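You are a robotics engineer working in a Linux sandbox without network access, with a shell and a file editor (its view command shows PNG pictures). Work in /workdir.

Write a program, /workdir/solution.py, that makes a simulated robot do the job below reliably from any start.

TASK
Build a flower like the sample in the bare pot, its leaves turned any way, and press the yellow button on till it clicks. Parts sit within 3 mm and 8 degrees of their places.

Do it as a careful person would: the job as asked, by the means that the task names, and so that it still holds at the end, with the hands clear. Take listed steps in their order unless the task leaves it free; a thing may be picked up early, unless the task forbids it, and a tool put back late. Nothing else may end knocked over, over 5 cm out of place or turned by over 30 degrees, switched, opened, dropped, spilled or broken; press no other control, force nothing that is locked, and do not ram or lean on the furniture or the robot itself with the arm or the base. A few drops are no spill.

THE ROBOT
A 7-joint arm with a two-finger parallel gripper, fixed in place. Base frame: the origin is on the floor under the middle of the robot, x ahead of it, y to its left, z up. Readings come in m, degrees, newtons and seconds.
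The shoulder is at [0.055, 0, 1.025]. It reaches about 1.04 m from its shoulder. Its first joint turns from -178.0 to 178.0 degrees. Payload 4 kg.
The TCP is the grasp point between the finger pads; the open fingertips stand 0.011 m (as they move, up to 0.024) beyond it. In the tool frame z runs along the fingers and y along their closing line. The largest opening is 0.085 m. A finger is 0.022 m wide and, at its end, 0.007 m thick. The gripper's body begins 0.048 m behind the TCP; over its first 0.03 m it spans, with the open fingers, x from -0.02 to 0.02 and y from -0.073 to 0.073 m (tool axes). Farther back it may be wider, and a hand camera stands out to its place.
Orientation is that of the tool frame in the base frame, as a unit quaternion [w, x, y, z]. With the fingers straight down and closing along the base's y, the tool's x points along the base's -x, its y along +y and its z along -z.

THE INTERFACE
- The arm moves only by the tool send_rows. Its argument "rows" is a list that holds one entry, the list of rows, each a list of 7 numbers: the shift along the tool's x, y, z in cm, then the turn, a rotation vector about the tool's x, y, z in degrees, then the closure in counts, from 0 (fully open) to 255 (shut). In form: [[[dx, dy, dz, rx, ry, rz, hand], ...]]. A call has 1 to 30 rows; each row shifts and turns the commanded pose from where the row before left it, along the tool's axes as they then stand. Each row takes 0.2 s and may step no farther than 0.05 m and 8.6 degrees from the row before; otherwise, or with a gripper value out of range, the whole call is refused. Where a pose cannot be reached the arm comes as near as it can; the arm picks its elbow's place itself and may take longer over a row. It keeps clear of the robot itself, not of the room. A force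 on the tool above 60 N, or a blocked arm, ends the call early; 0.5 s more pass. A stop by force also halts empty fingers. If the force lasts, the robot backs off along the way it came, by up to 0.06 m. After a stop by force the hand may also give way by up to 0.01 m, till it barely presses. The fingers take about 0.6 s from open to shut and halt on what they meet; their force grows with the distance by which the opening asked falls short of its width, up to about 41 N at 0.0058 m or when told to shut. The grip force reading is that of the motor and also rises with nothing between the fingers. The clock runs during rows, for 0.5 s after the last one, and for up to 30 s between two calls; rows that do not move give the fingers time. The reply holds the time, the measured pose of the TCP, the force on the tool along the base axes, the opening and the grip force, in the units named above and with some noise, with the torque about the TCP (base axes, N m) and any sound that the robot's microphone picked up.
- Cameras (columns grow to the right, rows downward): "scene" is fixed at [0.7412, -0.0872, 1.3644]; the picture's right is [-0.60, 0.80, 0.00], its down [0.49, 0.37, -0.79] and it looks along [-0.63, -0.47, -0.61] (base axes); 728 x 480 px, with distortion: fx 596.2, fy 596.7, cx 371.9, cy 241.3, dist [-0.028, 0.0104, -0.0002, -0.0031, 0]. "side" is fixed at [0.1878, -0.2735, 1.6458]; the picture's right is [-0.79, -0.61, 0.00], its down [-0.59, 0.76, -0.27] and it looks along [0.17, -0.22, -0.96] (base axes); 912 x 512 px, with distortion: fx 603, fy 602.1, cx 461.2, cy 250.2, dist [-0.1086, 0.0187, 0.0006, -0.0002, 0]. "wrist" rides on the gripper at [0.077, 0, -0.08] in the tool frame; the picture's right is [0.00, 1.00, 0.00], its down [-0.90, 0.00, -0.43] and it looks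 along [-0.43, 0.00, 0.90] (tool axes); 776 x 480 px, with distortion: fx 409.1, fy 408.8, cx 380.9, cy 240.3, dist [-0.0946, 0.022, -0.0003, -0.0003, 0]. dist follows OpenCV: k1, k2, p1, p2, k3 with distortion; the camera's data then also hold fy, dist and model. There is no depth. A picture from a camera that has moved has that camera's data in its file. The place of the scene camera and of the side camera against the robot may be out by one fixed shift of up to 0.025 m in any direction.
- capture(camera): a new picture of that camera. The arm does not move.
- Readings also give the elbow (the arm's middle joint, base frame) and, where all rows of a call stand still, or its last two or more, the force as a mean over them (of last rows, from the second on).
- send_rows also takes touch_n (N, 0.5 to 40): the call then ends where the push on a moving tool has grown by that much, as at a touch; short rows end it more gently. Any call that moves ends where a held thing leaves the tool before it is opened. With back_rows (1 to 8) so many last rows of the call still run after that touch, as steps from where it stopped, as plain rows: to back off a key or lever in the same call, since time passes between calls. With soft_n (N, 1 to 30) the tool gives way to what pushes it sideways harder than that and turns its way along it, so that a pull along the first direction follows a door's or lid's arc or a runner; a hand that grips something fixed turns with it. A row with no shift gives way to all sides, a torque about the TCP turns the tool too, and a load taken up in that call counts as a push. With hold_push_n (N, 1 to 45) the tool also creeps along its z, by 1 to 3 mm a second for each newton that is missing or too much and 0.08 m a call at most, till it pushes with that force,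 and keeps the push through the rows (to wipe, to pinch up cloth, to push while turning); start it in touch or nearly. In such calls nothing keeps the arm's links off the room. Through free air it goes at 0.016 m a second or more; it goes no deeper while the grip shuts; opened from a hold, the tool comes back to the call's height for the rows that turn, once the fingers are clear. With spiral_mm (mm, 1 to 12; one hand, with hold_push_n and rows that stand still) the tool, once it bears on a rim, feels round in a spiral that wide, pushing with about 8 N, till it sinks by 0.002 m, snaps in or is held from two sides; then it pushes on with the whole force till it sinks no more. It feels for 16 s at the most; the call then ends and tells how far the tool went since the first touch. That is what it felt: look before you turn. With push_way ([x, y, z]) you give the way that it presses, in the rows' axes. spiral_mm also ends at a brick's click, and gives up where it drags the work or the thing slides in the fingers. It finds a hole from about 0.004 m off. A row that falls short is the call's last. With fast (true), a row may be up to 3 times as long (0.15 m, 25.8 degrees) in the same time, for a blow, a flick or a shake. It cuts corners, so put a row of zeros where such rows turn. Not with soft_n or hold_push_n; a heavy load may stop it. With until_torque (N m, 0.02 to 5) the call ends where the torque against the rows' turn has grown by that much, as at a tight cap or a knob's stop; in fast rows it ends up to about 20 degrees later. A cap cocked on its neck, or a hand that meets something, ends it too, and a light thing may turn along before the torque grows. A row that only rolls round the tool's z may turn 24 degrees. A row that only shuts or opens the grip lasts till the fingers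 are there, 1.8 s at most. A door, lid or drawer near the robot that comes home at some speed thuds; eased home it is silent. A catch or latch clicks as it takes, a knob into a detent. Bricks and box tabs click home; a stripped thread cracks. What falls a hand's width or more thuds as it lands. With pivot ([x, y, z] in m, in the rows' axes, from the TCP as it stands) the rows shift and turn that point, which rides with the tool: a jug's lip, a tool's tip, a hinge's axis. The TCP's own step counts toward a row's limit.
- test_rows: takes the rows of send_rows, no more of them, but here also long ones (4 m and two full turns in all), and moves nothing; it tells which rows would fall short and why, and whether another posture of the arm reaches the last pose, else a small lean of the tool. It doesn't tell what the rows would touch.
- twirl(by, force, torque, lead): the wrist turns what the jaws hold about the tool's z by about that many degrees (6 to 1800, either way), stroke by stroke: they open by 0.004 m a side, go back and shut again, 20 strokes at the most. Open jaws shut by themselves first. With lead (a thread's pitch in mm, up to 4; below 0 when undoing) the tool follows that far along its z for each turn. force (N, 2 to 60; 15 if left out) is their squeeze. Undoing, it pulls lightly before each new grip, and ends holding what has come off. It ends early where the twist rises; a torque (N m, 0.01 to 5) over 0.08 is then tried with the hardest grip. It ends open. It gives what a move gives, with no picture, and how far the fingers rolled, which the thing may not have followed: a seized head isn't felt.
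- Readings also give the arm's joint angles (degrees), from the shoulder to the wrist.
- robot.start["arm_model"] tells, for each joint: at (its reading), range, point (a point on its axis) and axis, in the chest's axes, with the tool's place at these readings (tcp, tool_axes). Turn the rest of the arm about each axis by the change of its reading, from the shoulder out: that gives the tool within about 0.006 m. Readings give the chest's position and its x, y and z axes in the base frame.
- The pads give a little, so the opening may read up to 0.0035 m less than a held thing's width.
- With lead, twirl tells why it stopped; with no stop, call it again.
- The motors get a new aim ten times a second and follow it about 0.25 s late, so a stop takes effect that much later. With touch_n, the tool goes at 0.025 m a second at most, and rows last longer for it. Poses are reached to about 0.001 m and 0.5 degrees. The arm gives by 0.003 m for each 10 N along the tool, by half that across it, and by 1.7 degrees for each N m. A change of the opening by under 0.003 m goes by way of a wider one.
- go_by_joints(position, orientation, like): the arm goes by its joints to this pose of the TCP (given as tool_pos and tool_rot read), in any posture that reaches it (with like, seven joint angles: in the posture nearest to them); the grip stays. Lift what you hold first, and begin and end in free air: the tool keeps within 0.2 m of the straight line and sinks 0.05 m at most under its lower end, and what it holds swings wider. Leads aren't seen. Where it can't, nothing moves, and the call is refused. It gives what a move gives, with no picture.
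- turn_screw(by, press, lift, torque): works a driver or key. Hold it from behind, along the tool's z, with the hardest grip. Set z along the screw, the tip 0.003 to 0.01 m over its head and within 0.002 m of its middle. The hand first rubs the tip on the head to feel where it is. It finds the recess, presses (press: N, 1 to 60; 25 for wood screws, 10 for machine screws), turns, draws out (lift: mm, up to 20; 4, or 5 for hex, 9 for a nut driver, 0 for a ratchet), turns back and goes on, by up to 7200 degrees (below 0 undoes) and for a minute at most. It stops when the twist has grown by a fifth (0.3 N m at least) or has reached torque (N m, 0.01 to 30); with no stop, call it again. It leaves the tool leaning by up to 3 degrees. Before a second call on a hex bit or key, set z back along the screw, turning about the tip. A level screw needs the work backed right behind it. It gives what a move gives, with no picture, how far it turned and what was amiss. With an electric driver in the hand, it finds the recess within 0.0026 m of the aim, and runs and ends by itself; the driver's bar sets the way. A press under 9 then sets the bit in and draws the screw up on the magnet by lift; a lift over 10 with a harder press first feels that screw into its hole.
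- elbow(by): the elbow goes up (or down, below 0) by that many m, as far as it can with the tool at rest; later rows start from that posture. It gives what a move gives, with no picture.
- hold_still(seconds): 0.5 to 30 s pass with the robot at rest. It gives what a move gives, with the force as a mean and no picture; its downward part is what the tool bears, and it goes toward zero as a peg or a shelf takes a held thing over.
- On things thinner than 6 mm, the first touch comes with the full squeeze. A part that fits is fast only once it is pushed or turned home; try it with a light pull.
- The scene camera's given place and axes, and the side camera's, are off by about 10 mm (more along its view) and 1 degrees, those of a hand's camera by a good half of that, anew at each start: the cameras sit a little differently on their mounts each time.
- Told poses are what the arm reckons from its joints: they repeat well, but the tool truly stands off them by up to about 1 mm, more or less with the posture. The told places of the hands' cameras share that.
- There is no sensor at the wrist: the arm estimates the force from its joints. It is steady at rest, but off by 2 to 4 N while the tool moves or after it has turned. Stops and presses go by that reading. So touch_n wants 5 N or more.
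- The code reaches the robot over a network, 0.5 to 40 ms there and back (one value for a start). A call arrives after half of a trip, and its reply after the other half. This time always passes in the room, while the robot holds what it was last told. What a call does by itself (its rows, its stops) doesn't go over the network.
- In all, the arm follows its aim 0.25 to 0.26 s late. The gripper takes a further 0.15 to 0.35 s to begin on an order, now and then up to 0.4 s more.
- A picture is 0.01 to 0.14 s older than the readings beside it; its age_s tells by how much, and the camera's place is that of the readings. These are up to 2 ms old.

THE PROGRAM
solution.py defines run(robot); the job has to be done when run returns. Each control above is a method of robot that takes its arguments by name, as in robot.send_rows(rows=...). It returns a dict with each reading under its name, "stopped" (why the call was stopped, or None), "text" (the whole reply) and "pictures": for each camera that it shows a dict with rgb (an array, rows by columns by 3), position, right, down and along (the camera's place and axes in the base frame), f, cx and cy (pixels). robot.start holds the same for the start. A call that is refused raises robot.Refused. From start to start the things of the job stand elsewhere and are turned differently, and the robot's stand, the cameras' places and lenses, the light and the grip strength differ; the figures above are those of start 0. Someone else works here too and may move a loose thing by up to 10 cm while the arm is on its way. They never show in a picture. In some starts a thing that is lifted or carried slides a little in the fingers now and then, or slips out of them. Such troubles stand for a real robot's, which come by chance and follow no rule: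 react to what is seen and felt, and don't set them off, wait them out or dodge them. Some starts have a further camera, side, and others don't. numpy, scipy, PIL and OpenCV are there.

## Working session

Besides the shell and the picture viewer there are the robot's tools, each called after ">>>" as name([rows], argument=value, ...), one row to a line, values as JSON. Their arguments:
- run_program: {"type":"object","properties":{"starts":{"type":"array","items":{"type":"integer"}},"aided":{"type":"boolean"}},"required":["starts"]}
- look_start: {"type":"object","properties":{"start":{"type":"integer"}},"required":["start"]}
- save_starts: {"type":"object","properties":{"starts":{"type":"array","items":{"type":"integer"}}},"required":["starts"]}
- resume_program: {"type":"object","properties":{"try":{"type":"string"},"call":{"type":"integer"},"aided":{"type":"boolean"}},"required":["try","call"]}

Start 0 reads:
time_s: 0.0
tool_pos: [0.0642, -0.3706, 1.1083]
tool_rot: [0.0, 0.0, 1.0, 0.0]
wrist_force: [0.0, 0.0, 0.0]
moment: [0.0, 0.0, 0.0]
finger_gap: 0.0853
finger_force: 0.0
joint angles: [-89.6, 7.8, 0.0, 86.5, 0.0, 85.6, -90.4]
elbow: [0.0549, -0.0571, 1.4417]
chest position: [-0.0, 0.0, 1.0249]
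chest axes: [[1.0, 0.0, 0.0], [0.0, 1.0, 0.0], [0.0, 0.0, 1.0]]
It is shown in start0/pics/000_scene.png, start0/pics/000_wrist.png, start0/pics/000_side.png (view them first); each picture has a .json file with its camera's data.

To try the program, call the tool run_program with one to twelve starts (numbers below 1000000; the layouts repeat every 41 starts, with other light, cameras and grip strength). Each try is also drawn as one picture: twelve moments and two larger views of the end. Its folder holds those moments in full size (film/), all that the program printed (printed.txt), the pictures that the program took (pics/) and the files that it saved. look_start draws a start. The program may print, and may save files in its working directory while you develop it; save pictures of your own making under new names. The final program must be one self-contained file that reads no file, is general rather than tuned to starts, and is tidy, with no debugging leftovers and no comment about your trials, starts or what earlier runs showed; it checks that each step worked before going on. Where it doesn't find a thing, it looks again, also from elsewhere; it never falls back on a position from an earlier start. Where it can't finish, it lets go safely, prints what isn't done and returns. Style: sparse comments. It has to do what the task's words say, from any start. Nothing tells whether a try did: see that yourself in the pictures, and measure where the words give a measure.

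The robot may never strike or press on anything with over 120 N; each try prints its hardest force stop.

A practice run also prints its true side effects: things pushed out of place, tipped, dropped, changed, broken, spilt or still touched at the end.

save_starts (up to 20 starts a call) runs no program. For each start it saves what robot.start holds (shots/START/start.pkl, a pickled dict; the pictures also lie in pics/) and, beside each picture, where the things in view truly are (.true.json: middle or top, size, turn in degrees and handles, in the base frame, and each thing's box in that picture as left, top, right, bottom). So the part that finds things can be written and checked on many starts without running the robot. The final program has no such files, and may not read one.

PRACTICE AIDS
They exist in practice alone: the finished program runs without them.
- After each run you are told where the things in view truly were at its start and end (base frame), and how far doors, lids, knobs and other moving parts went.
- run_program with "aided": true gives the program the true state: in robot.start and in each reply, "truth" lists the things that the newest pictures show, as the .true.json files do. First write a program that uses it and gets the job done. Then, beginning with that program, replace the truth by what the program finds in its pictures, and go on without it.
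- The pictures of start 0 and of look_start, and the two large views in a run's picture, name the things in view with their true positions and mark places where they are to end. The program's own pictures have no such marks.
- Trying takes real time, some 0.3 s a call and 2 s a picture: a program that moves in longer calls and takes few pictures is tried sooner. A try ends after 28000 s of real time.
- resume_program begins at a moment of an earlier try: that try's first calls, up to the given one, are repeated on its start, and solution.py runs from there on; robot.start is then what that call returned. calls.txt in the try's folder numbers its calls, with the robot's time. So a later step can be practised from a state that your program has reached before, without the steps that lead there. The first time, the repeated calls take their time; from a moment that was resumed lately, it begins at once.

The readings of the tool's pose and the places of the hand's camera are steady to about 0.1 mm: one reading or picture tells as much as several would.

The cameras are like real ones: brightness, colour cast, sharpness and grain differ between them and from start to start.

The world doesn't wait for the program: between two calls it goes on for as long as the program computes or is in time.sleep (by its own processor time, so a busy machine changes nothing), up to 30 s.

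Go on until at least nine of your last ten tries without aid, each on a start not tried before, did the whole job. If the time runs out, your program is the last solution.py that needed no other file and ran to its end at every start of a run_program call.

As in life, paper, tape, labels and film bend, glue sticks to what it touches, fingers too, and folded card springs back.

```bash
cd /workdir; ls -laR . | head -50; cat start0/pics/*.json; nproc; free -g; python3 -c "import cv2, scipy, numpy; print(cv2.__version__, scipy.__version__, numpy.__version__)"
```

```text
.:
total 16
drwxr-xr-x  4 agent agent 4096 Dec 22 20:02 .
drwxr-xr-x 22 root  root  4096 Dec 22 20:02 ..
drwxr-xr-x  2 agent agent 4096 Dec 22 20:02 pics
drwxr-xr-x  3 agent agent 4096 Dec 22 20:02 start0

./pics:
total 8
drwxr-xr-x 2 agent agent 4096 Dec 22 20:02 .
drwxr-xr-x 4 agent agent 4096 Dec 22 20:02 ..

./start0:
total 12
drwxr-xr-x 3 agent agent 4096 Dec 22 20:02 .
drwxr-xr-x 4 agent agent 4096 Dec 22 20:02 ..
drwxr-xr-x 2 agent agent 4096 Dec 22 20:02 pics

./start0/pics:
total 1952
drwxr-xr-x 2 agent agent   4096 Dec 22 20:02 .
drwxr-xr-x 3 agent agent   4096 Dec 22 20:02 ..
-rw-r--r-- 1 agent agent    278 Jan  1  1970 000_scene.json
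-rw-r--r-- 1 agent agent 587668 Jan  1  1970 000_scene.png
-rw-r--r-- 1 agent agent    278 Jan  1  1970 000_side.json
-rw-r--r-- 1 agent agent 833850 Jan  1  1970 000_side.png
-rw-r--r-- 1 agent agent    277 Jan  1  1970 000_wrist.json
-rw-r--r-- 1 agent agent 552901 Jan  1  1970 000_wrist.png
{"position": [0.7412, -0.0872, 1.3644], "right": [-0.6003, 0.7998, 0.0], "down": [0.4897, 0.3675, -0.7906], "along": [-0.6323, -0.4746, -0.6123], "f": 596.2, "cx": 371.9, "cy": 241.3, "fy": 596.7, "dist": [-0.028, 0.0104, -0.0002, -0.0031, 0], "model": "radial", "age_s": 0.026}{"position": [0.1878, -0.2735, 1.6458], "right": [-0.7912, -0.6116, 0.0], "down": [-0.5885, 0.7614, -0.272], "along": [0.1663, -0.2152, -0.9623], "f": 603.0, "cx": 461.2, "cy": 250.2, "fy": 602.1, "dist": [-0.1086, 0.0187, 0.0006, -0.0002, 0], "model": "radial", "age_s": 0.039}{"position": [-0.0126, -0.3709, 1.1882], "right": [-0.0008, 1.0, -0.0009], "down": [0.9027, 0.0012, 0.4303], "along": [0.4303, -0.0005, -0.9027], "f": 409.1, "cx": 380.9, "cy": 240.3, "fy": 408.8, "dist": [-0.0946, 0.022, -0.0003, -0.0003, 0], "model": "radial", "age_s": 0.05}2
               total        used        free      shared  buff/cache   available
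Mem:               3           0           3           0           0           3
Swap:              0           0           0
4.12.0 1.16.1 2.3.5
```

View /workdir/start0/pics/000_scene.png

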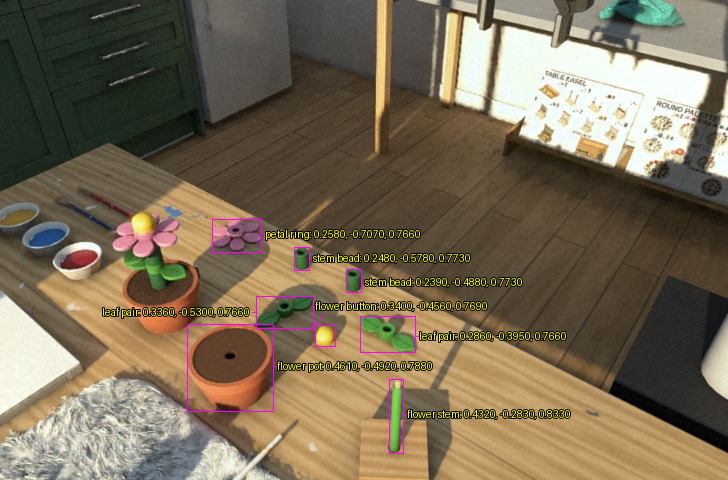

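View /workdir/start0/pics/000_wrist.png

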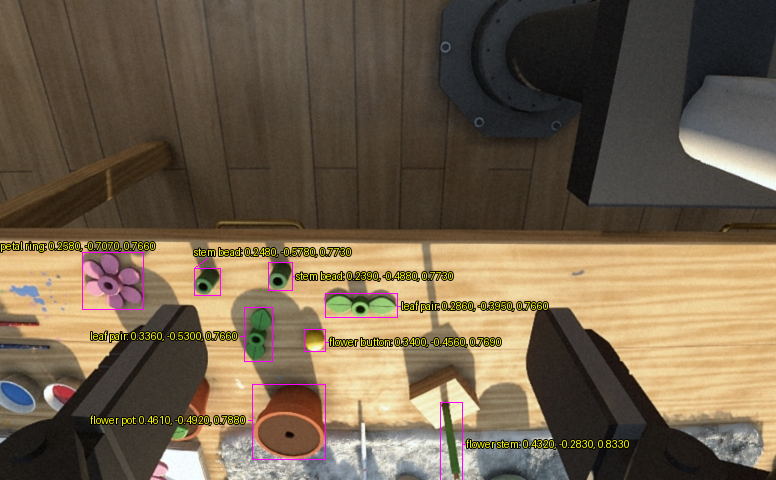

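View /workdir/start0/pics/000_side.png

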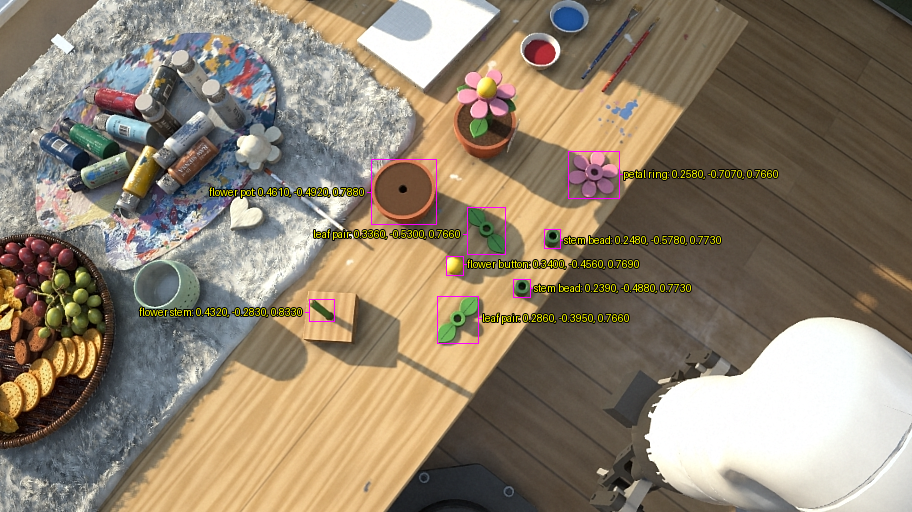

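>>> save_starts(starts=[0,1,2,3,4,5,6,7,8,9,10,11,12,13,14,15,16,17,18,19])

```text
shots/0: start.pkl, pics/000_scene.true.json, pics/000_wrist.true.json, pics/000_side.true.json
shots/1: start.pkl, pics/000_scene.true.json, pics/000_wrist.true.json, pics/000_side.true.json
shots/2: start.pkl, pics/000_scene.true.json, pics/000_wrist.true.json, pics/000_side.true.json
shots/3: start.pkl, pics/000_scene.true.json, pics/000_wrist.true.json, pics/000_side.true.json
shots/4: start.pkl, pics/000_scene.true.json, pics/000_wrist.true.json, pics/000_side.true.json
shots/5: start.pkl, pics/000_scene.true.json, pics/000_wrist.true.json, pics/000_side.true.json
shots/6: start.pkl, pics/000_scene.true.json, pics/000_wrist.true.json, pics/000_side.true.json
shots/7: start.pkl, pics/000_scene.true.json, pics/000_wrist.true.json, pics/000_side.true.json
shots/8: start.pkl, pics/000_scene.true.json, pics/000_wrist.true.json, pics/000_side.true.json
shots/9: start.pkl, pics/000_scene.true.json, pics/000_wrist.true.json, pics/000_side.true.json
shots/10: start.pkl, pics/000_scene.true.json, pics/000_wrist.true.json, pics/000_side.true.json
shots/11: start.pkl, pics/000_scene.true.json, pics/000_wrist.true.json, pics/000_side.true.json
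shots/12: start.pkl, pics/000_scene.true.json, pics/000_wrist.true.json, pics/000_side.true.json
shots/13: start.pkl, pics/000_scene.true.json, pics/000_wrist.true.json, pics/000_side.true.json
shots/14: start.pkl, pics/000_scene.true.json, pics/000_wrist.true.json, pics/000_side.true.json
shots/15: start.pkl, pics/000_scene.true.json, pics/000_wrist.true.json, pics/000_side.true.json
shots/16: start.pkl, pics/000_scene.true.json, pics/000_wrist.true.json, pics/000_side.true.json
shots/17: start.pkl, pics/000_scene.true.json, pics/000_wrist.true.json, pics/000_side.true.json
shots/18: start.pkl, pics/000_scene.true.json, pics/000_wrist.true.json, pics/000_side.true.json
shots/19: start.pkl, pics/000_scene.true.json, pics/000_wrist.true.json, pics/000_side.true.json
```

>>> look_start(start=1)

```text
time_s: 0.0
tool_pos: [0.1461, 0.4502, 1.0652]
tool_rot: [0.0, 0.0, 1.0, 0.001]
wrist_force: [0.0, 0.0, 0.0]
moment: [0.0, 0.0, 0.0]
finger_gap: 0.0853
finger_force: 0.1
joint angles: [79.5, 20.4, 0.7, 77.8, -0.3, 81.8, 101.2]
elbow: [0.0921, 0.143, 1.4191]
chest position: [0.0001, -0.0001, 1.0247]
chest axes: [[1.0, -0.0002, 0.0], [0.0002, 1.0, 0.0], [0.0, 0.0, 1.0]]
pictures: runs/002_start1/pics/000_scene.png, runs/002_start1/pics/000_wrist.png, runs/002_start1/pics/000_side.png
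```

>>> save_starts(starts=[20,21,22,23,24,25,26,27,28,29])

```text
shots/20: start.pkl, pics/000_scene.true.json, pics/000_wrist.true.json, pics/000_side.true.json
shots/21: start.pkl, pics/000_scene.true.json, pics/000_wrist.true.json, pics/000_side.true.json
shots/22: start.pkl, pics/000_scene.true.json, pics/000_wrist.true.json, pics/000_side.true.json
shots/23: start.pkl, pics/000_scene.true.json, pics/000_wrist.true.json, pics/000_side.true.json
shots/24: start.pkl, pics/000_scene.true.json, pics/000_wrist.true.json, pics/000_side.true.json
shots/25: start.pkl, pics/000_scene.true.json, pics/000_wrist.true.json, pics/000_side.true.json
shots/26: start.pkl, pics/000_scene.true.json, pics/000_wrist.true.json, pics/000_side.true.json
shots/27: start.pkl, pics/000_scene.true.json, pics/000_wrist.true.json, pics/000_side.true.json
shots/28: start.pkl, pics/000_scene.true.json, pics/000_wrist.true.json, pics/000_side.true.json
shots/29: start.pkl, pics/000_scene.true.json, pics/000_wrist.true.json, pics/000_side.true.json
```

```bash
cd /workdir; ls shots/0 shots/0/pics; cat shots/0/pics/000_scene.true.json; echo; python3 -c "
import pickle
s=pickle.load(open('shots/0/start.pkl','rb'))
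for k,v in s.items():
    if k=='pictures':
        for c,p in v.items(): print(c,{a:(b if a!='rgb' else b.shape) for a,b in p.items()})
    else: print(k,repr(v))
"
```

```text
shots/0:
pics
start.pkl

shots/0/pics:
000_scene.json
000_scene.png
000_scene.true.json
000_side.json
000_side.png
000_side.true.json
000_wrist.json
000_wrist.png
000_wrist.true.json
{"time_s": 0.0, "things": [{"name": "flower pot", "centre": [0.461, -0.492, 0.788], "size": [0.092, 0.088, 0.056], "yaw": 29.0, "tilt": 0, "foot_top_z": [0.76, 0.816], "box": [187, 324, 273, 411]}, {"name": "flower stem", "centre": [0.432, -0.283, 0.833], "size": [0.01, 0.01, 0.13], "yaw": -55.0, "tilt": 0, "foot_top_z": [0.768, 0.898], "box": [389, 379, 403, 453]}, {"name": "stem bead", "centre": [0.239, -0.488, 0.773], "size": [0.022, 0.021, 0.026], "yaw": 60.0, "tilt": 0, "foot_top_z": [0.76, 0.786], "box": [346, 269, 361, 292]}, {"name": "leaf pair", "centre": [0.286, -0.395, 0.766], "size": [0.09, 0.027, 0.013], "yaw": -92.0, "tilt": 0, "foot_top_z": [0.76, 0.773], "box": [360, 316, 415, 352]}, {"name": "stem bead", "centre": [0.248, -0.578, 0.773], "size": [0.022, 0.021, 0.026], "yaw": 74.0, "tilt": 0, "foot_top_z": [0.76, 0.786], "box": [294, 247, 309, 270]}, {"name": "leaf pair", "centre": [0.336, -0.53, 0.766], "size": [0.09, 0.027, 0.013], "yaw": -17.0, "tilt": 0, "foot_top_z": [0.76, 0.773], "box": [256, 296, 313, 328]}, {"name": "petal ring", "centre": [0.258, -0.707, 0.766], "size": [0.082, 0.074, 0.013], "yaw": -131.0, "tilt": 0, "foot_top_z": [0.76, 0.773], "box": [212, 219, 261, 252]}, {"name": "flower button", "centre": [0.34, -0.456, 0.769], "size": [0.026, 0.026, 0.018], "yaw": -81.0, "tilt": 0, "foot_top_z": [0.76, 0.778], "box": [315, 325, 335, 346]}]}
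stopped None
text 'time_s: 0.0\ntool_pos: [0.0642, -0.3706, 1.1083]\ntool_rot: [0.0, 0.0, 1.0, 0.0]\nwrist_force: [0.0, 0.0, 0.0]\nmoment: [0.0, 0.0, 0.0]\nfinger_gap: 0.0853\nfinger_force: 0.0\njoint angles: [-89.6, 7.8, 0.0, 86.5, 0.0, 85.6, -90.4]\nelbow: [0.0549, -0.0571, 1.4417]\nchest position: [-0.0, 0.0, 1.0249]\nchest axes: [[1.0, 0.0, 0.0], [0.0, 1.0, 0.0], [0.0, 0.0, 1.0]]'
time_s 0.0
tool_pos [0.0642, -0.3706, 1.1083]
tool_rot [0.0, 0.0, 1.0, 0.0]
wrist_force [0.0, 0.0, 0.0]
moment [0.0, 0.0, 0.0]
finger_gap 0.0853
finger_force 0.0
joint angles [-89.6, 7.8, 0.0, 86.5, 0.0, 85.6, -90.4]
elbow [0.0549, -0.0571, 1.4417]
chest position [-0.0, 0.0, 1.0249]
chest axes [[1.0, 0.0, 0.0], [0.0, 1.0, 0.0], [0.0, 0.0, 1.0]]
scene {'position': array([ 0.7412, -0.0872,  1.3644]), 'right': array([-0.6003,  0.7998,  0.    ]), 'down': array([ 0.4897,  0.3675, -0.7906]), 'along': array([-0.6323, -0.4746, -0.6123]), 'f': 596.2, 'cx': 371.9, 'cy': 241.3, 'fy': 596.7, 'dist': array([-0.028 ,  0.0104, -0.0002, -0.0031,  0.    ]), 'model': 'radial', 'age_s': 0.026, 'rgb': (480, 728, 3)}
wrist {'position': array([-0.0126, -0.3709,  1.1882]), 'right': array([-8.e-04,  1.e+00, -9.e-04]), 'down': array([0.9027, 0.0012, 0.4303]), 'along': array([ 4.303e-01, -5.000e-04, -9.027e-01]), 'f': 409.1, 'cx': 380.9, 'cy': 240.3, 'fy': 408.8, 'dist': array([-0.0946,  0.022 , -0.0003, -0.0003,  0.    ]), 'model': 'radial', 'age_s': 0.05, 'rgb': (480, 776, 3)}
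side {'position': array([ 0.1878, -0.2735,  1.6458]), 'right': array([-0.7912, -0.6116,  0.    ]), 'down': array([-0.5885,  0.7614, -0.272 ]), 'along': array([ 0.1663, -0.2152, -0.9623]), 'f': 603.0, 'cx': 461.2, 'cy': 250.2, 'fy': 602.1, 'dist': array([-0.1086,  0.0187,  0.0006, -0.0002,  0.    ]), 'model': 'radial', 'age_s': 0.039, 'rgb': (512, 912, 3)}
arm_model {'at': [-89.57, 7.81, 0.0, 86.55, -0.01, 85.63, -90.43], 'range': [[-175.0, 175.0], [-126.0, 126.0], [-175.0, 175.0], [2.0, 145.0], [-175.0, 175.0], [-117.0, 117.0], [-175.0, 175.0]], 'point': [[0.06, 0.0, -0.1284], [0.0546, 0.0, 0.0], [0.0485, -0.0287, 0.2084], [0.0551, -0.0572, 0.4169], [0.063, -0.265, 0.401], [0.0639, -0.3706, 0.393], [0.0642, -0.3706, 0.2256]], 'axis': [[0.0, 0.0, 1.0], [1.0, 0.0075, 0.0], [-0.001, 0.1358, -0.9907], [1.0, 0.0075, 0.0], [-0.0074, 0.9971, 0.0759], [1.0, 0.0074, 0.0002], [-0.0002, 0.0004, 1.0]], 'slides': [False, False, False, False, False, False, False], 'tcp': [0.0642, -0.3707, 0.0835], 'tool_axes': [[-1.0, 0.0, -0.0002], [0.0, 1.0, -0.0004], [0.0002, -0.0004, -1.0]]}
```

View /workdir/runs/002_start1/pics/000_scene.png

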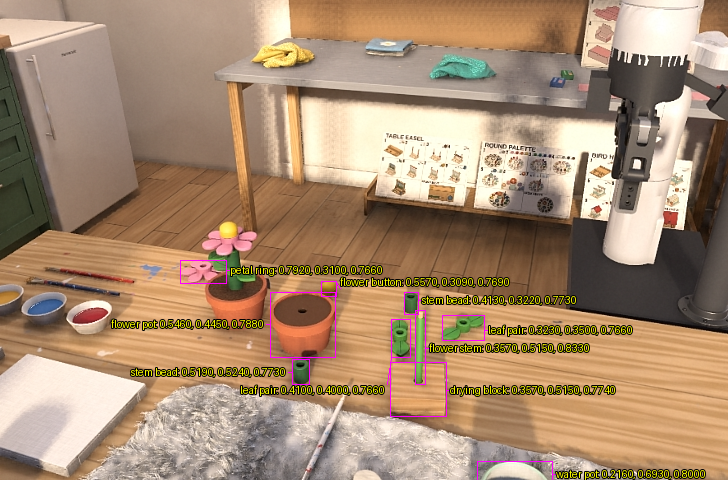

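```bash
cd /workdir; ls shots; python3 -c "
import pickle,json,glob,numpy as np
for i in range(30):
    s=pickle.load(open(f'shots/{i}/start.pkl','rb'))
    T={}
    for f in glob.glob(f'shots/{i}/pics/*.true.json'):
        for t in json.load(open(f))['things']:
            T[(t['name'],tuple(t['centre']))]=t
    print(i,s['tool_pos'],s['tool_rot'],s['joint angles'],{c:(p['rgb'].shape[:2],p['f']) for c,p in s['pictures'].items()})
    print('    ','; '.join(f\"{k[0]} {k[1]} {v['yaw']}\" for k,v in sorted(T.items())))
"
```

```text
0
1
10
11
12
13
14
15
16
17
18
19
2
20
21
22
23
24
25
26
27
28
29
3
4
5
6
7
8
9
0 [0.0642, -0.3706, 1.1083] [0.0, 0.0, 1.0, 0.0] [-89.6, 7.8, 0.0, 86.5, 0.0, 85.6, -90.4] {'scene': ((480, 728), 596.2), 'wrist': ((480, 776), 409.1), 'side': ((512, 912), 603.0)}
     flower button (0.34, -0.456, 0.769) -81.0; flower pot (0.461, -0.492, 0.788) 29.0; flower stem (0.432, -0.283, 0.833) -55.0; leaf pair (0.286, -0.395, 0.766) -92.0; leaf pair (0.336, -0.53, 0.766) -17.0; petal ring (0.258, -0.707, 0.766) -131.0; stem bead (0.239, -0.488, 0.773) 60.0; stem bead (0.248, -0.578, 0.773) 74.0
1 [0.1461, 0.4502, 1.0652] [0.0, 0.0, 1.0, 0.001] [79.5, 20.4, 0.7, 77.8, -0.3, 81.8, 101.2] {'scene': ((480, 728), 628.6), 'wrist': ((480, 776), 409.1), 'side': ((512, 912), 645.3)}
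     drying block (0.357, 0.515, 0.774) 12.0; flower button (0.557, 0.309, 0.769) 129.0; flower pot (0.546, 0.445, 0.788) -3.0; flower stem (0.357, 0.515, 0.833) 12.0; grape (0.108, 0.775, 0.822) -90.0; grape (0.109, 0.741, 0.785) -90.0; grape (0.117, 0.754, 0.799) -90.0; grape (0.134, 0.767, 0.807) -90.0; leaf pair (0.323, 0.35, 0.766) -125.0; leaf pair (0.41, 0.4, 0.766) -74.0; petal ring (0.792, 0.31, 0.766) 86.0; stem bead (0.413, 0.322, 0.773) 13.0; stem bead (0.519, 0.524, 0.773) 36.0; tea biscuit (0.062, 0.724, 0.792) -93.0; tea biscuit (0.078, 0.731, 0.79) -93.0; water pot (0.216, 0.693, 0.8) -90.0
2 [0.5018, -0.0843, 1.0357] [0.0, -0.001, 1.0, 0.0] [21.8, 24.5, 49.8, 85.0, -18.8, 79.3, -151.0] {'scene': ((480, 728), 628.6), 'wrist': ((480, 776), 409.1), 'side': ((512, 912), 503.4)}
     drying block (0.507, 0.267, 0.774) -16.0; flower button (0.614, -0.026, 0.769) -124.0; flower pot (0.641, 0.154, 0.788) 29.0; flower stem (0.507, 0.267, 0.833) -16.0; leaf pair (0.356, 0.141, 0.766) -74.0; leaf pair (0.433, 0.188, 0.766) -29.0; petal ring (0.673, -0.129, 0.766) -130.0; sample flower (0.722, 0.043, 0.843) -45.0; stem bead (0.416, 0.089, 0.773) -87.0; stem bead (0.809, -0.037, 0.773) -1.0
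3 [0.5353, -0.039, 1.0313] [0.0, 0.0, 1.0, 0.0] [17.0, 25.7, 34.6, 79.7, -14.5, 79.0, -162.4] {'scene': ((480, 728), 602.5), 'wrist': ((480, 776), 409.1), 'side': ((512, 912), 645.3)}
     drying block (0.649, 0.143, 0.774) -51.0; flower button (0.565, 0.238, 0.769) -15.0; flower pot (0.76, 0.077, 0.788) -142.0; flower stem (0.649, 0.143, 0.833) -51.0; leaf pair (0.46, 0.13, 0.766) 42.0; leaf pair (0.56, 0.08, 0.766) 41.0; petal ring (0.753, -0.106, 0.766) 42.0; sample flower (0.893, -0.036, 0.843) -38.0; stem bead (0.567, 0.007, 0.773) 85.0; stem bead (0.665, 0.013, 0.773) 119.0
4 [-0.1331, -0.3517, 1.0304] [0.0, 0.0, 1.0, 0.0] [-118.3, 13.9, 0.9, 93.4, -0.2, 72.8, -60.8] {'scene': ((480, 728), 533.5), 'wrist': ((480, 776), 409.1), 'side': ((512, 912), 645.3)}
     flower button (0.342, -0.478, 0.769) 34.0; flower pot (0.251, -0.589, 0.788) -134.0; flower stem (0.421, -0.502, 0.833) -143.0; leaf pair (0.21, -0.491, 0.766) 70.0; leaf pair (0.306, -0.385, 0.766) 37.0; petal ring (0.041, -0.733, 0.766) -41.0; stem bead (0.105, -0.567, 0.773) -39.0; stem bead (0.317, -0.64, 0.773) -165.0
5 [0.4808, -0.0734, 1.0353] [0.0, 0.001, 1.0, 0.0] [17.8, 19.1, 38.8, 89.0, -12.2, 76.2, -157.7] {'scene': ((480, 728), 628.6), 'wrist': ((480, 776), 409.1), 'side': ((512, 912), 516.2)}
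     clay heart (0.644, -0.166, 0.774) 180.0; drying block (0.445, -0.149, 0.774) -95.0; flat paintbrush (0.578, -0.247, 0.772) 0.0; flower button (0.27, -0.531, 0.769) -161.0; flower pot (0.386, -0.325, 0.788) 57.0; flower stem (0.445, -0.149, 0.833) -95.0; grape (0.704, 0.083, 0.799) 180.0; grape (0.717, 0.066, 0.807) 180.0; grape (0.725, 0.092, 0.822) 180.0; grape (0.732, 0.072, 0.818) 180.0; leaf pair (0.253, -0.445, 0.766) -100.0; leaf pair (0.263, -0.288, 0.766) -92.0; petal ring (0.262, -0.608, 0.766) 3.0; stem bead (0.277, -0.366, 0.773) -42.0; stem bead (0.358, -0.495, 0.773) -54.0; water pot (0.643, -0.016, 0.8) 180.0
6 [0.4348, -0.1502, 1.0546] [0.0, 0.0, 1.0, -0.001] [-0.7, 13.7, 27.4, 90.3, -6.4, 77.4, -151.2] {'scene': ((480, 728), 628.6), 'wrist': ((480, 776), 409.1), 'side': ((512, 912), 645.3)}
     clay flower (0.749, -0.319, 0.789) 180.0; clay heart (0.694, -0.216, 0.774) 180.0; drying block (0.504, -0.19, 0.774) -81.0; flat paintbrush (0.628, -0.297, 0.772) 0.0; flower button (0.373, -0.178, 0.769) 114.0; flower pot (0.49, -0.385, 0.788) -83.0; flower stem (0.504, -0.19, 0.833) -81.0; grape (0.754, 0.033, 0.799) 180.0; grape (0.767, 0.016, 0.807) 180.0; leaf pair (0.348, -0.357, 0.766) -175.0; leaf pair (0.442, -0.092, 0.766) 18.0; petal ring (0.375, -0.614, 0.766) -26.0; stem bead (0.364, -0.467, 0.773) -175.0; stem bead (0.502, -0.468, 0.773) 9.0; water pot (0.693, -0.066, 0.8) 180.0
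7 [0.46, 0.0101, 1.0642] [0.001, 0.0, 1.0, 0.0] [-47.2, 42.2, -94.7, 87.2, 42.3, 95.2, 135.6] {'scene': ((480, 728), 628.6), 'wrist': ((480, 776), 409.1), 'side': ((512, 912), 517.9)}
     drying block (0.539, 0.134, 0.774) -64.0; flower button (0.643, -0.086, 0.769) -157.0; flower pot (0.762, 0.052, 0.788) -26.0; flower stem (0.539, 0.134, 0.833) -64.0; leaf pair (0.475, 0.043, 0.766) -101.0; leaf pair (0.61, -0.028, 0.766) -111.0; petal ring (0.71, -0.229, 0.766) 63.0; stem bead (0.647, -0.152, 0.773) -110.0; stem bead (0.706, -0.07, 0.773) 69.0
8 [0.4516, 0.0856, 1.0781] [0.0, 0.0, 1.0, 0.0] [-32.2, 24.2, -66.7, 85.0, 22.2, 85.3, 145.6] {'scene': ((480, 728), 599.7), 'wrist': ((480, 776), 409.1), 'side': ((512, 912), 541.9)}
     drying block (0.596, 0.183, 0.774) -51.0; flower button (0.613, -0.059, 0.769) 110.0; flower pot (0.658, 0.034, 0.788) 86.0; flower stem (0.596, 0.183, 0.833) -51.0; leaf pair (0.525, 0.242, 0.766) 49.0; leaf pair (0.538, 0.074, 0.766) -130.0; petal ring (0.856, -0.189, 0.766) -84.0; stem bead (0.739, -0.128, 0.773) 19.0; stem bead (0.759, -0.066, 0.773) 72.0
9 [0.3705, -0.3001, 1.0822] [0.0, 0.001, 1.0, 0.0] [-41.0, 16.4, 4.4, 80.3, -1.2, 83.3, -134.7] {'scene': ((480, 728), 628.6), 'wrist': ((480, 776), 409.1), 'side': ((512, 912), 645.3)}
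     drying block (0.482, -0.174, 0.774) -101.0; flat paintbrush (0.628, -0.247, 0.772) 0.0; flower button (0.291, -0.464, 0.769) -100.0; flower pot (0.44, -0.317, 0.788) 69.0; flower stem (0.482, -0.174, 0.833) -101.0; leaf pair (0.316, -0.226, 0.766) 17.0; leaf pair (0.463, -0.041, 0.766) 135.0; petal ring (0.384, -0.48, 0.766) 169.0; sample flower (0.506, -0.478, 0.843) -81.0; stem bead (0.318, -0.385, 0.773) 127.0; stem bead (0.327, -0.112, 0.773) -20.0
10 [0.0852, -0.4516, 1.0535] [0.0, 0.001, 1.0, 0.001] [-86.9, 20.0, 0.0, 80.6, 0.0, 79.6, -93.1] {'scene': ((480, 728), 628.6), 'wrist': ((480, 776), 409.1), 'side': ((512, 912), 634.3)}
     flower button (0.417, -0.48, 0.769) -84.0; flower pot (0.316, -0.276, 0.788) 179.0; flower stem (0.418, -0.327, 0.833) -82.0; leaf pair (0.327, -0.495, 0.766) -102.0; leaf pair (0.402, -0.219, 0.766) 86.0; petal ring (0.342, -0.738, 0.766) 163.0; stem bead (0.317, -0.616, 0.773) 110.0; stem bead (0.492, -0.346, 0.773) 5.0
11 [0.4561, -0.2957, 1.0666] [0.0, -0.002, 1.0, -0.001] [-26.1, 25.7, 18.0, 70.3, -7.6, 85.1, -136.8] {'scene': ((480, 728), 628.6), 'wrist': ((480, 776), 409.1), 'side': ((512, 912), 645.3)}
     flower button (0.684, -0.045, 0.769) -171.0; flower pot (0.634, -0.129, 0.788) -149.0; flower stem (0.522, 0.177, 0.833) -15.0; leaf pair (0.382, 0.33, 0.766) -30.0; leaf pair (0.453, 0.053, 0.766) 111.0; petal ring (0.559, -0.014, 0.766) 21.0; stem bead (0.375, 0.136, 0.773) 72.0; stem bead (0.385, 0.24, 0.773) 15.0
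12 [0.4292, 0.1651, 1.096] [0.0, 0.0, 1.0, 0.0] [2.2, 14.7, -29.0, 82.1, 7.2, 85.0, 148.9] {'scene': ((480, 728), 628.6), 'wrist': ((480, 776), 409.1), 'side': ((512, 912), 645.3)}
     drying block (0.548, 0.198, 0.774) -61.0; flat paintbrush (0.725, 0.235, 0.772) 45.0; flower button (0.631, -0.119, 0.769) -17.0; flower pot (0.638, 0.014, 0.788) 69.0; flower stem (0.548, 0.198, 0.833) -61.0; leaf pair (0.448, 0.102, 0.766) -146.0; leaf pair (0.544, 0.071, 0.766) -121.0; petal ring (0.749, -0.171, 0.766) 95.0; stem bead (0.483, -0.007, 0.773) 115.0; stem bead (0.523, -0.042, 0.773) -154.0; water pot (0.607, 0.443, 0.8) -135.0
13 [0.2327, -0.296, 1.1282] [0.0, 0.001, 1.0, 0.0] [-59.8, 3.8, 0.2, 87.5, 0.0, 88.7, -120.1] {'scene': ((480, 728), 628.6), 'wrist': ((480, 776), 409.1), 'side': ((512, 912), 645.3)}
     drying block (0.427, -0.225, 0.774) -87.0; flower button (0.235, -0.511, 0.769) 152.0; flower pot (0.39, -0.094, 0.788) -71.0; flower stem (0.427, -0.225, 0.833) -87.0; leaf pair (0.32, -0.225, 0.766) -110.0; leaf pair (0.351, -0.334, 0.766) 65.0; petal ring (0.323, -0.497, 0.766) 83.0; stem bead (0.338, -0.659, 0.773) -49.0; stem bead (0.391, -0.414, 0.773) -9.0
14 [0.5045, 0.1586, 1.0365] [0.0, 0.0, 1.0, 0.0] [-5.9, 28.6, -41.9, 78.0, 18.9, 80.4, 144.3] {'scene': ((480, 728), 628.6), 'wrist': ((480, 776), 409.1), 'side': ((512, 912), 645.3)}Traceback (most recent call last):
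  File "<string>", line 10, in <module>
    print('    ','; '.join(f"{k[0]} {k[1]} {v['yaw']}" for k,v in sorted(T.items())))
                 ~~~~~~~~~^^^^^^^^^^^^^^^^^^^^^^^^^^^^^^^^^^^^^^^^^^^^^^^^^^^^^^^^^^
  File "<string>", line 10, in <genexpr>
    print('    ','; '.join(f"{k[0]} {k[1]} {v['yaw']}" for k,v in sorted(T.items())))
                                            ~^^^^^^^
KeyError: 'yaw'
```

>>> save_starts(starts=[30,31,32,33,34,35,36,37,38,39,40])

```text
shots/30: start.pkl, pics/000_scene.true.json, pics/000_wrist.true.json, pics/000_side.true.json
shots/31: start.pkl, pics/000_scene.true.json, pics/000_wrist.true.json, pics/000_side.true.json
shots/32: start.pkl, pics/000_scene.true.json, pics/000_wrist.true.json, pics/000_side.true.json
shots/33: start.pkl, pics/000_scene.true.json, pics/000_wrist.true.json, pics/000_side.true.json
shots/34: start.pkl, pics/000_scene.true.json, pics/000_wrist.true.json, pics/000_side.true.json
shots/35: start.pkl, pics/000_scene.true.json, pics/000_wrist.true.json, pics/000_side.true.json
shots/36: start.pkl, pics/000_scene.true.json, pics/000_wrist.true.json, pics/000_side.true.json
shots/37: start.pkl, pics/000_scene.true.json, pics/000_wrist.true.json, pics/000_side.true.json
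shots/38: start.pkl, pics/000_scene.true.json, pics/000_wrist.true.json, pics/000_side.true.json
shots/39: start.pkl, pics/000_scene.true.json, pics/000_wrist.true.json, pics/000_side.true.json
shots/40: start.pkl, pics/000_scene.true.json, pics/000_wrist.true.json, pics/000_side.true.json
```

```bash
cd /workdir; mkdir -p dev view; cat > dev/common.py <<'E'
import pickle,json,glob,numpy as np,cv2
KEEP=('flower','leaf','stem','petal','sample','drying')
def load(i):
    s=pickle.load(open(f'/workdir/shots/{i}/start.pkl','rb'))
    T={}
    for f in glob.glob(f'/workdir/shots/{i}/pics/*.true.json'):
        for t in json.load(open(f))['things']:
            if t['name'].startswith(KEEP): T[(t['name'],tuple(t.get('centre',t.get('top',[]))))]=t
    return s,[v for k,v in sorted(T.items())]
def proj(p,X):
    X=np.atleast_2d(X)-p['position']
    c=np.stack([X@p['right'],X@p['down'],X@p['along']],1)
    K=np.array([[p['f'],0,p['cx']],[0,p['fy'],p['cy']],[0,0,1]])
    return cv2.projectPoints(c,np.zeros(3),np.zeros(3),K,np.array(p['dist'],float))[0][:,0]
E
python3 -c "
import sys;sys.path.insert(0,'dev')
from common import *
for i in range(41):
    s,T=load(i)
    print(i,s['tool_pos'],list(s['pictures']), [ (t['name'][:8],t['size']) for t in T if t['name'].startswith('sam')], len(T), max(round(float(np.hypot(t['centre'][0]-.055,t['centre'][1])),2) for t in T if not t['name'].startswith('sam')), min(round(float(np.hypot(t['centre'][0]-.055,t['centre'][1])),2) for t in T), set(t['foot_top_z'][0] for t in T))
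ims=[load(i)[0]['pictures']['scene']['rgb'] for i in range(41)]
for k in range(0,41,9):
    g=ims[k:k+9]; g+= [np.zeros_like(g[0])]*(9-len(g))
    cv2.imwrite(f'view/scenes{k}.png',np.vstack([np.hstack(g[r*3:r*3+3]) for r in range(3)])[...,::-1])
"
```

```text
0 [0.0642, -0.3706, 1.1083] ['scene', 'wrist', 'side'] [] 8 0.74 0.46 {0.76, 0.768}
1 [0.1461, 0.4502, 1.0652] ['scene', 'wrist', 'side'] [] 9 0.8 0.44 {0.76, 0.768}
2 [0.5018, -0.0843, 1.0357] ['scene', 'wrist', 'side'] [('sample f', [0.092, 0.093, 0.166])] 10 0.75 0.33 {0.76, 0.768}
3 [0.5353, -0.039, 1.0313] ['scene', 'wrist', 'side'] [('sample f', [0.092, 0.093, 0.166])] 10 0.71 0.43 {0.76, 0.768}
4 [-0.1331, -0.3517, 1.0304] ['scene', 'wrist', 'side'] [] 8 0.73 0.46 {0.76, 0.768}
5 [0.4808, -0.0734, 1.0353] ['scene', 'wrist', 'side'] [] 9 0.64 0.36 {0.76, 0.768}
6 [0.4348, -0.1502, 1.0546] ['scene', 'wrist', 'side'] [] 9 0.69 0.36 {0.76, 0.768}
7 [0.46, 0.0101, 1.0642] ['scene', 'wrist', 'side'] [] 9 0.71 0.42 {0.76, 0.768}
8 [0.4516, 0.0856, 1.0781] ['scene', 'wrist', 'side'] [] 9 0.82 0.49 {0.76, 0.768}
9 [0.3705, -0.3001, 1.0822] ['scene', 'wrist', 'side'] [('sample f', [0.092, 0.093, 0.166])] 10 0.58 0.29 {0.76, 0.768}
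10 [0.0852, -0.4516, 1.0535] ['scene', 'wrist', 'side'] [] 8 0.79 0.38 {0.76, 0.768}
11 [0.4561, -0.2957, 1.0666] ['scene', 'wrist', 'side'] [] 8 0.63 0.35 {0.76, 0.768}
12 [0.4292, 0.1651, 1.096] ['scene', 'wrist', 'side'] [] 9 0.71 0.41 {0.76, 0.768}
13 [0.2327, -0.296, 1.1282] ['scene', 'wrist', 'side'] [] 9 0.72 0.35 {0.76, 0.768}
14 [0.5045, 0.1586, 1.0365] ['scene', 'wrist', 'side'] [('sample f', [0.092, 0.093, 0.166])] 10 0.7 0.43 {0.76, 0.768}
15 [0.4517, -0.1849, 1.0869] ['scene', 'wrist', 'side'] [] 9 0.76 0.42 {0.76, 0.768}
16 [0.4732, 0.0841, 1.089] ['scene', 'wrist', 'side'] [] 8 0.72 0.33 {0.76, 0.768}
17 [0.0442, -0.4457, 1.021] ['scene', 'wrist', 'side'] [('sample f', [0.092, 0.093, 0.166])] 9 0.64 0.25 {0.76, 0.768}
18 [0.4042, -0.2192, 1.1024] ['scene', 'wrist', 'side'] [] 8 0.74 0.46 {0.76, 0.768}
19 [0.0836, -0.3672, 1.0916] ['scene', 'wrist', 'side'] [] 8 0.83 0.38 {0.76, 0.768}
20 [0.3277, -0.3223, 1.0681] ['scene', 'wrist', 'side'] [('sample f', [0.092, 0.093, 0.166])] 10 0.58 0.27 {0.76, 0.768}
21 [0.4552, 0.1743, 1.0688] ['scene', 'wrist', 'side'] [('sample f', [0.092, 0.093, 0.166])] 10 0.7 0.39 {0.76, 0.768}
22 [0.3495, 0.3231, 1.0342] ['scene', 'wrist', 'side'] [] 9 0.7 0.34 {0.76, 0.768}
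23 [0.3561, 0.2652, 1.0323] ['scene', 'wrist', 'side'] [] 9 0.79 0.47 {0.76, 0.768}
24 [0.0522, -0.372, 1.1096] ['scene', 'wrist', 'side'] [] 8 0.79 0.38 {0.76, 0.768}
25 [0.395, -0.2358, 1.1031] ['scene', 'wrist', 'side'] [] 8 0.72 0.48 {0.76, 0.768}
26 [0.4357, -0.145, 1.0593] ['scene', 'wrist', 'side'] [] 8 0.72 0.4 {0.76, 0.768}
27 [0.5095, 0.2493, 1.0379] ['scene', 'wrist', 'side'] [] 9 0.75 0.42 {0.76, 0.768}
28 [0.4606, -0.2233, 1.0496] ['scene', 'wrist', 'side'] [] 8 0.68 0.42 {0.76, 0.768}
29 [0.4811, 0.2501, 1.088] ['scene', 'wrist', 'side'] [] 9 0.67 0.42 {0.76, 0.768}
30 [0.4591, -0.0339, 1.0551] ['scene', 'wrist', 'side'] [('sample f', [0.092, 0.093, 0.166])] 10 0.73 0.38 {0.76, 0.768}
31 [0.3277, 0.2922, 1.1148] ['scene', 'wrist', 'side'] [] 9 0.76 0.35 {0.76, 0.768}
32 [0.4127, -0.2027, 1.0757] ['scene', 'wrist', 'side'] [('sample f', [0.092, 0.093, 0.166])] 10 0.7 0.3 {0.76, 0.768}
33 [0.3117, -0.3267, 1.1179] ['scene', 'wrist', 'side'] [] 8 0.73 0.42 {0.76, 0.768}
34 [0.4476, 0.1042, 1.0668] ['scene', 'wrist', 'side'] [('sample f', [0.092, 0.093, 0.166])] 10 0.65 0.46 {0.76, 0.768}
35 [0.2138, -0.4072, 1.0436] ['scene', 'wrist', 'side'] [('sample f', [0.092, 0.093, 0.166])] 10 0.68 0.32 {0.76, 0.768}
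36 [0.3486, 0.3257, 1.0516] ['scene', 'wrist', 'side'] [] 9 0.7 0.4 {0.76, 0.768}
37 [0.4646, 0.2818, 1.0714] ['scene', 'wrist', 'side'] [('sample f', [0.092, 0.093, 0.166])] 10 0.72 0.37 {0.76, 0.768}
38 [-0.0067, -0.3761, 1.0598] ['scene', 'wrist', 'side'] [] 8 0.76 0.36 {0.76, 0.768}
39 [0.3684, 0.2524, 1.131] ['scene', 'wrist', 'side'] [] 9 0.65 0.4 {0.76, 0.768}
40 [0.4756, -0.047, 1.1081] ['scene', 'wrist', 'side'] [('sample f', [0.092, 0.093, 0.166])] 10 0.71 0.39 {0.76, 0.768}
```

View /workdir/view/scenes0.png

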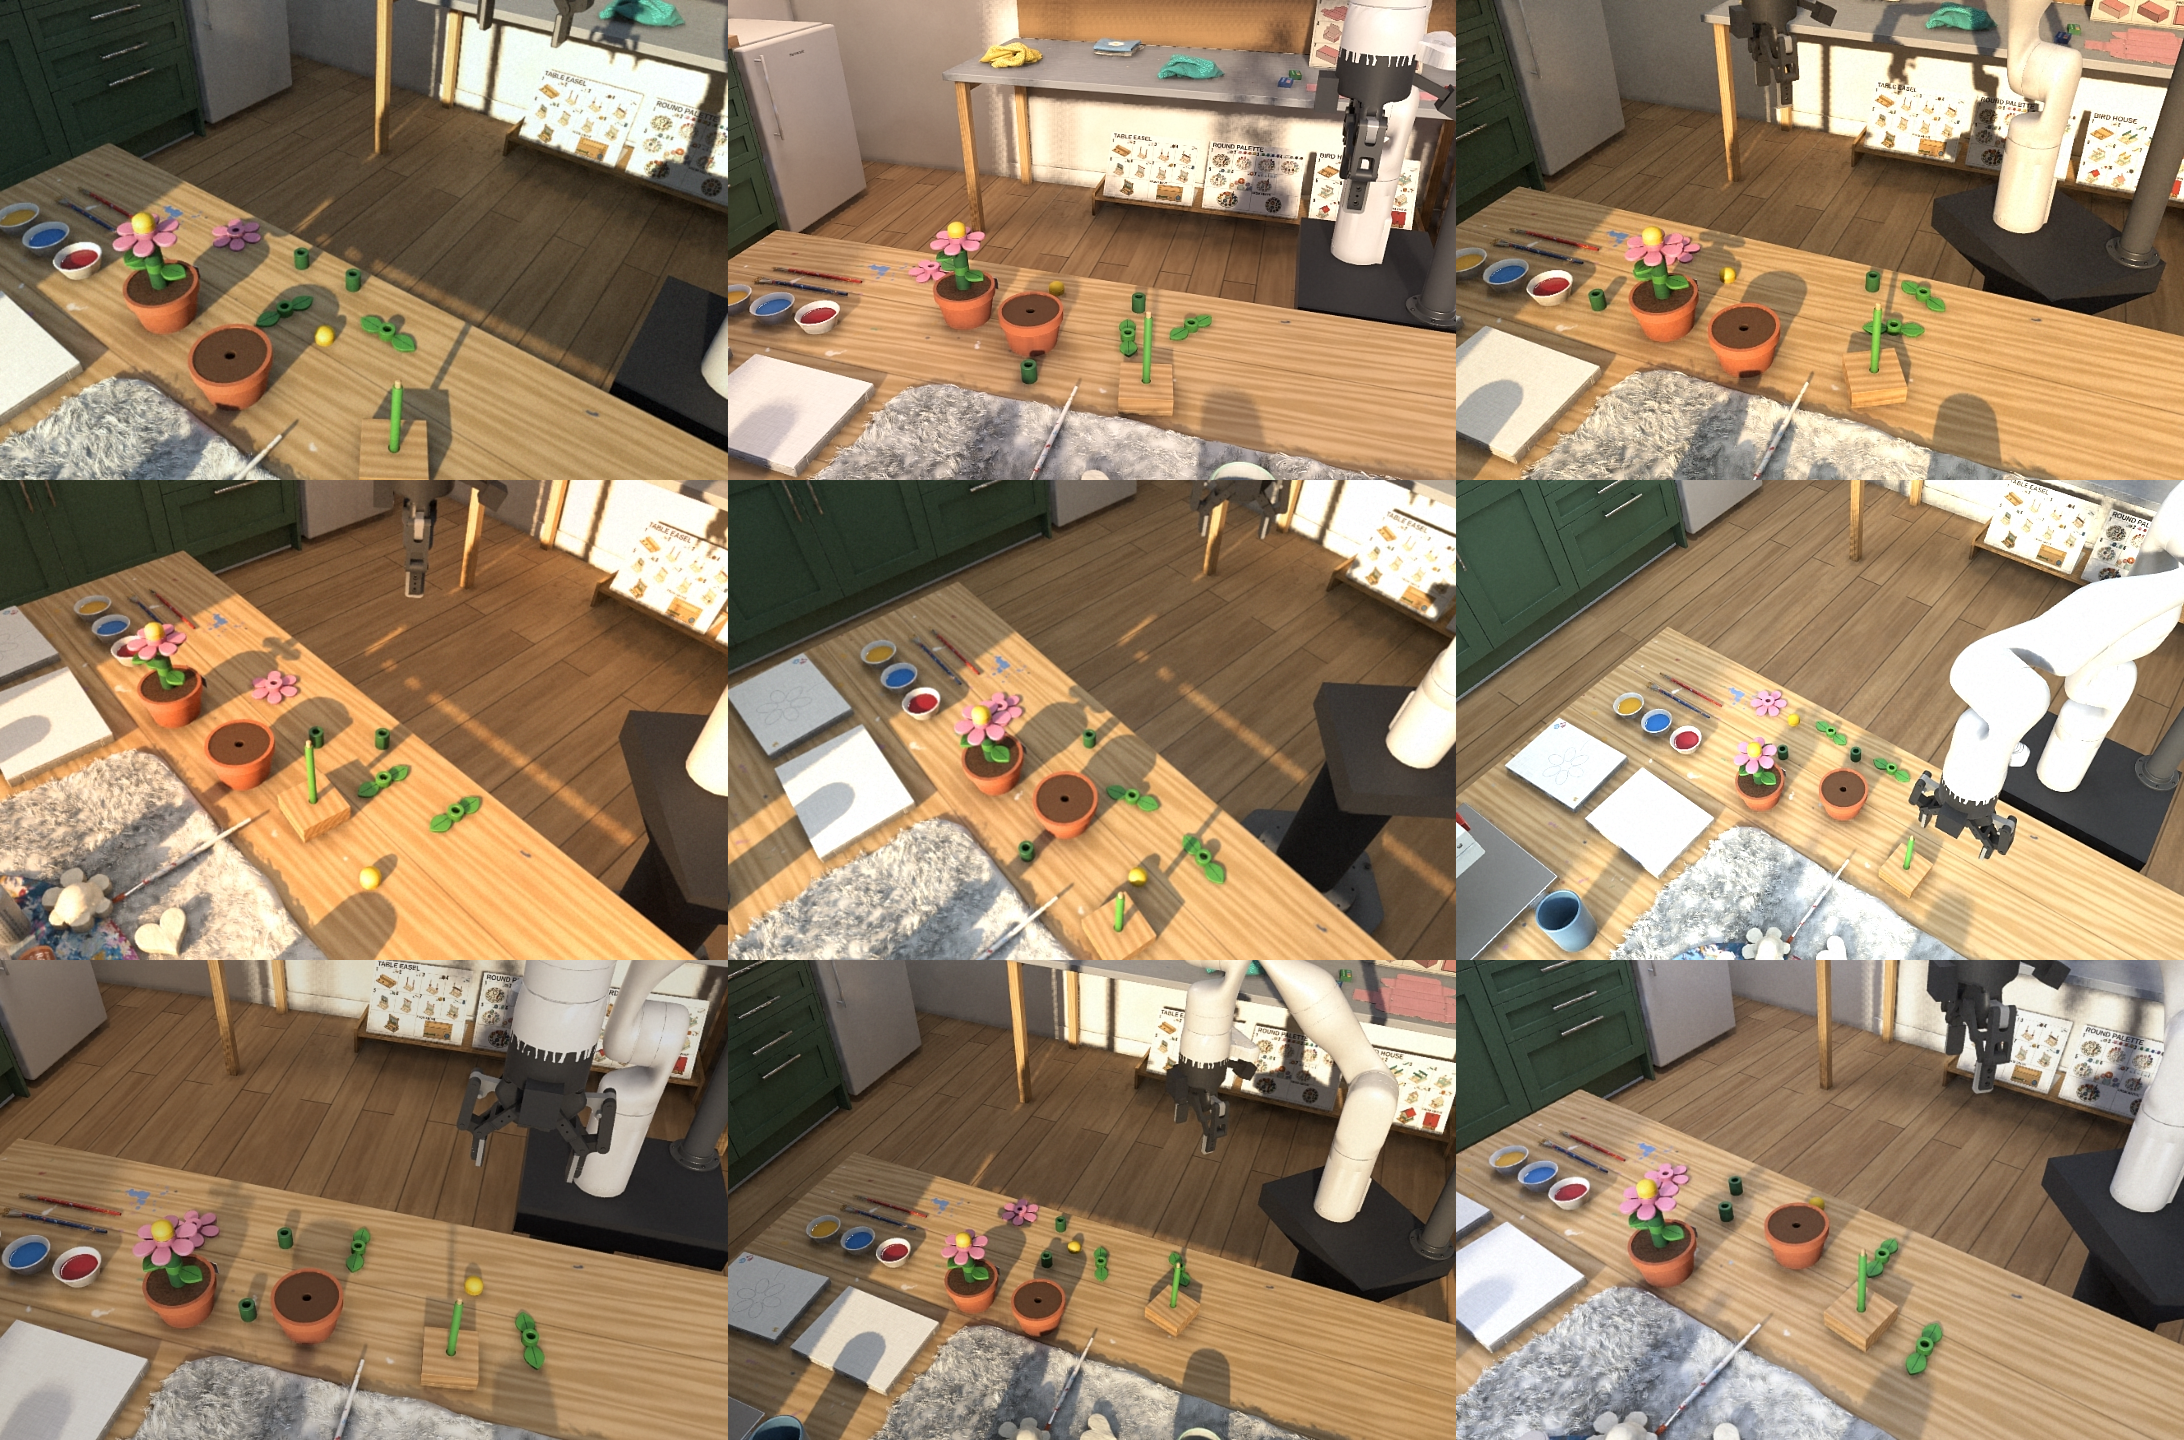

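```bash
cd /workdir; python3 -c "
import sys;sys.path.insert(0,'dev')
from common import *
tiles=[]
for i in range(41):
    s,T=load(i)
    for t in T:
        if t['name'].startswith('sam'):
            p=s['pictures']['scene']; u=proj(p,t['centre'])[0].astype(int)
            im=cv2.copyMakeBorder(p['rgb'],100,100,100,100,0)
            tiles.append(cv2.resize(im[u[1]+100-75:u[1]+100+75,u[0]+100-60:u[0]+100+60],None,fx=4,fy=4,interpolation=cv2.INTER_CUBIC))
print(len(tiles))
cv2.imwrite('view/samples.png',np.vstack([np.hstack(tiles[r*4:r*4+4]) for r in range(3)])[...,::-1])
"
```

```text
13
```

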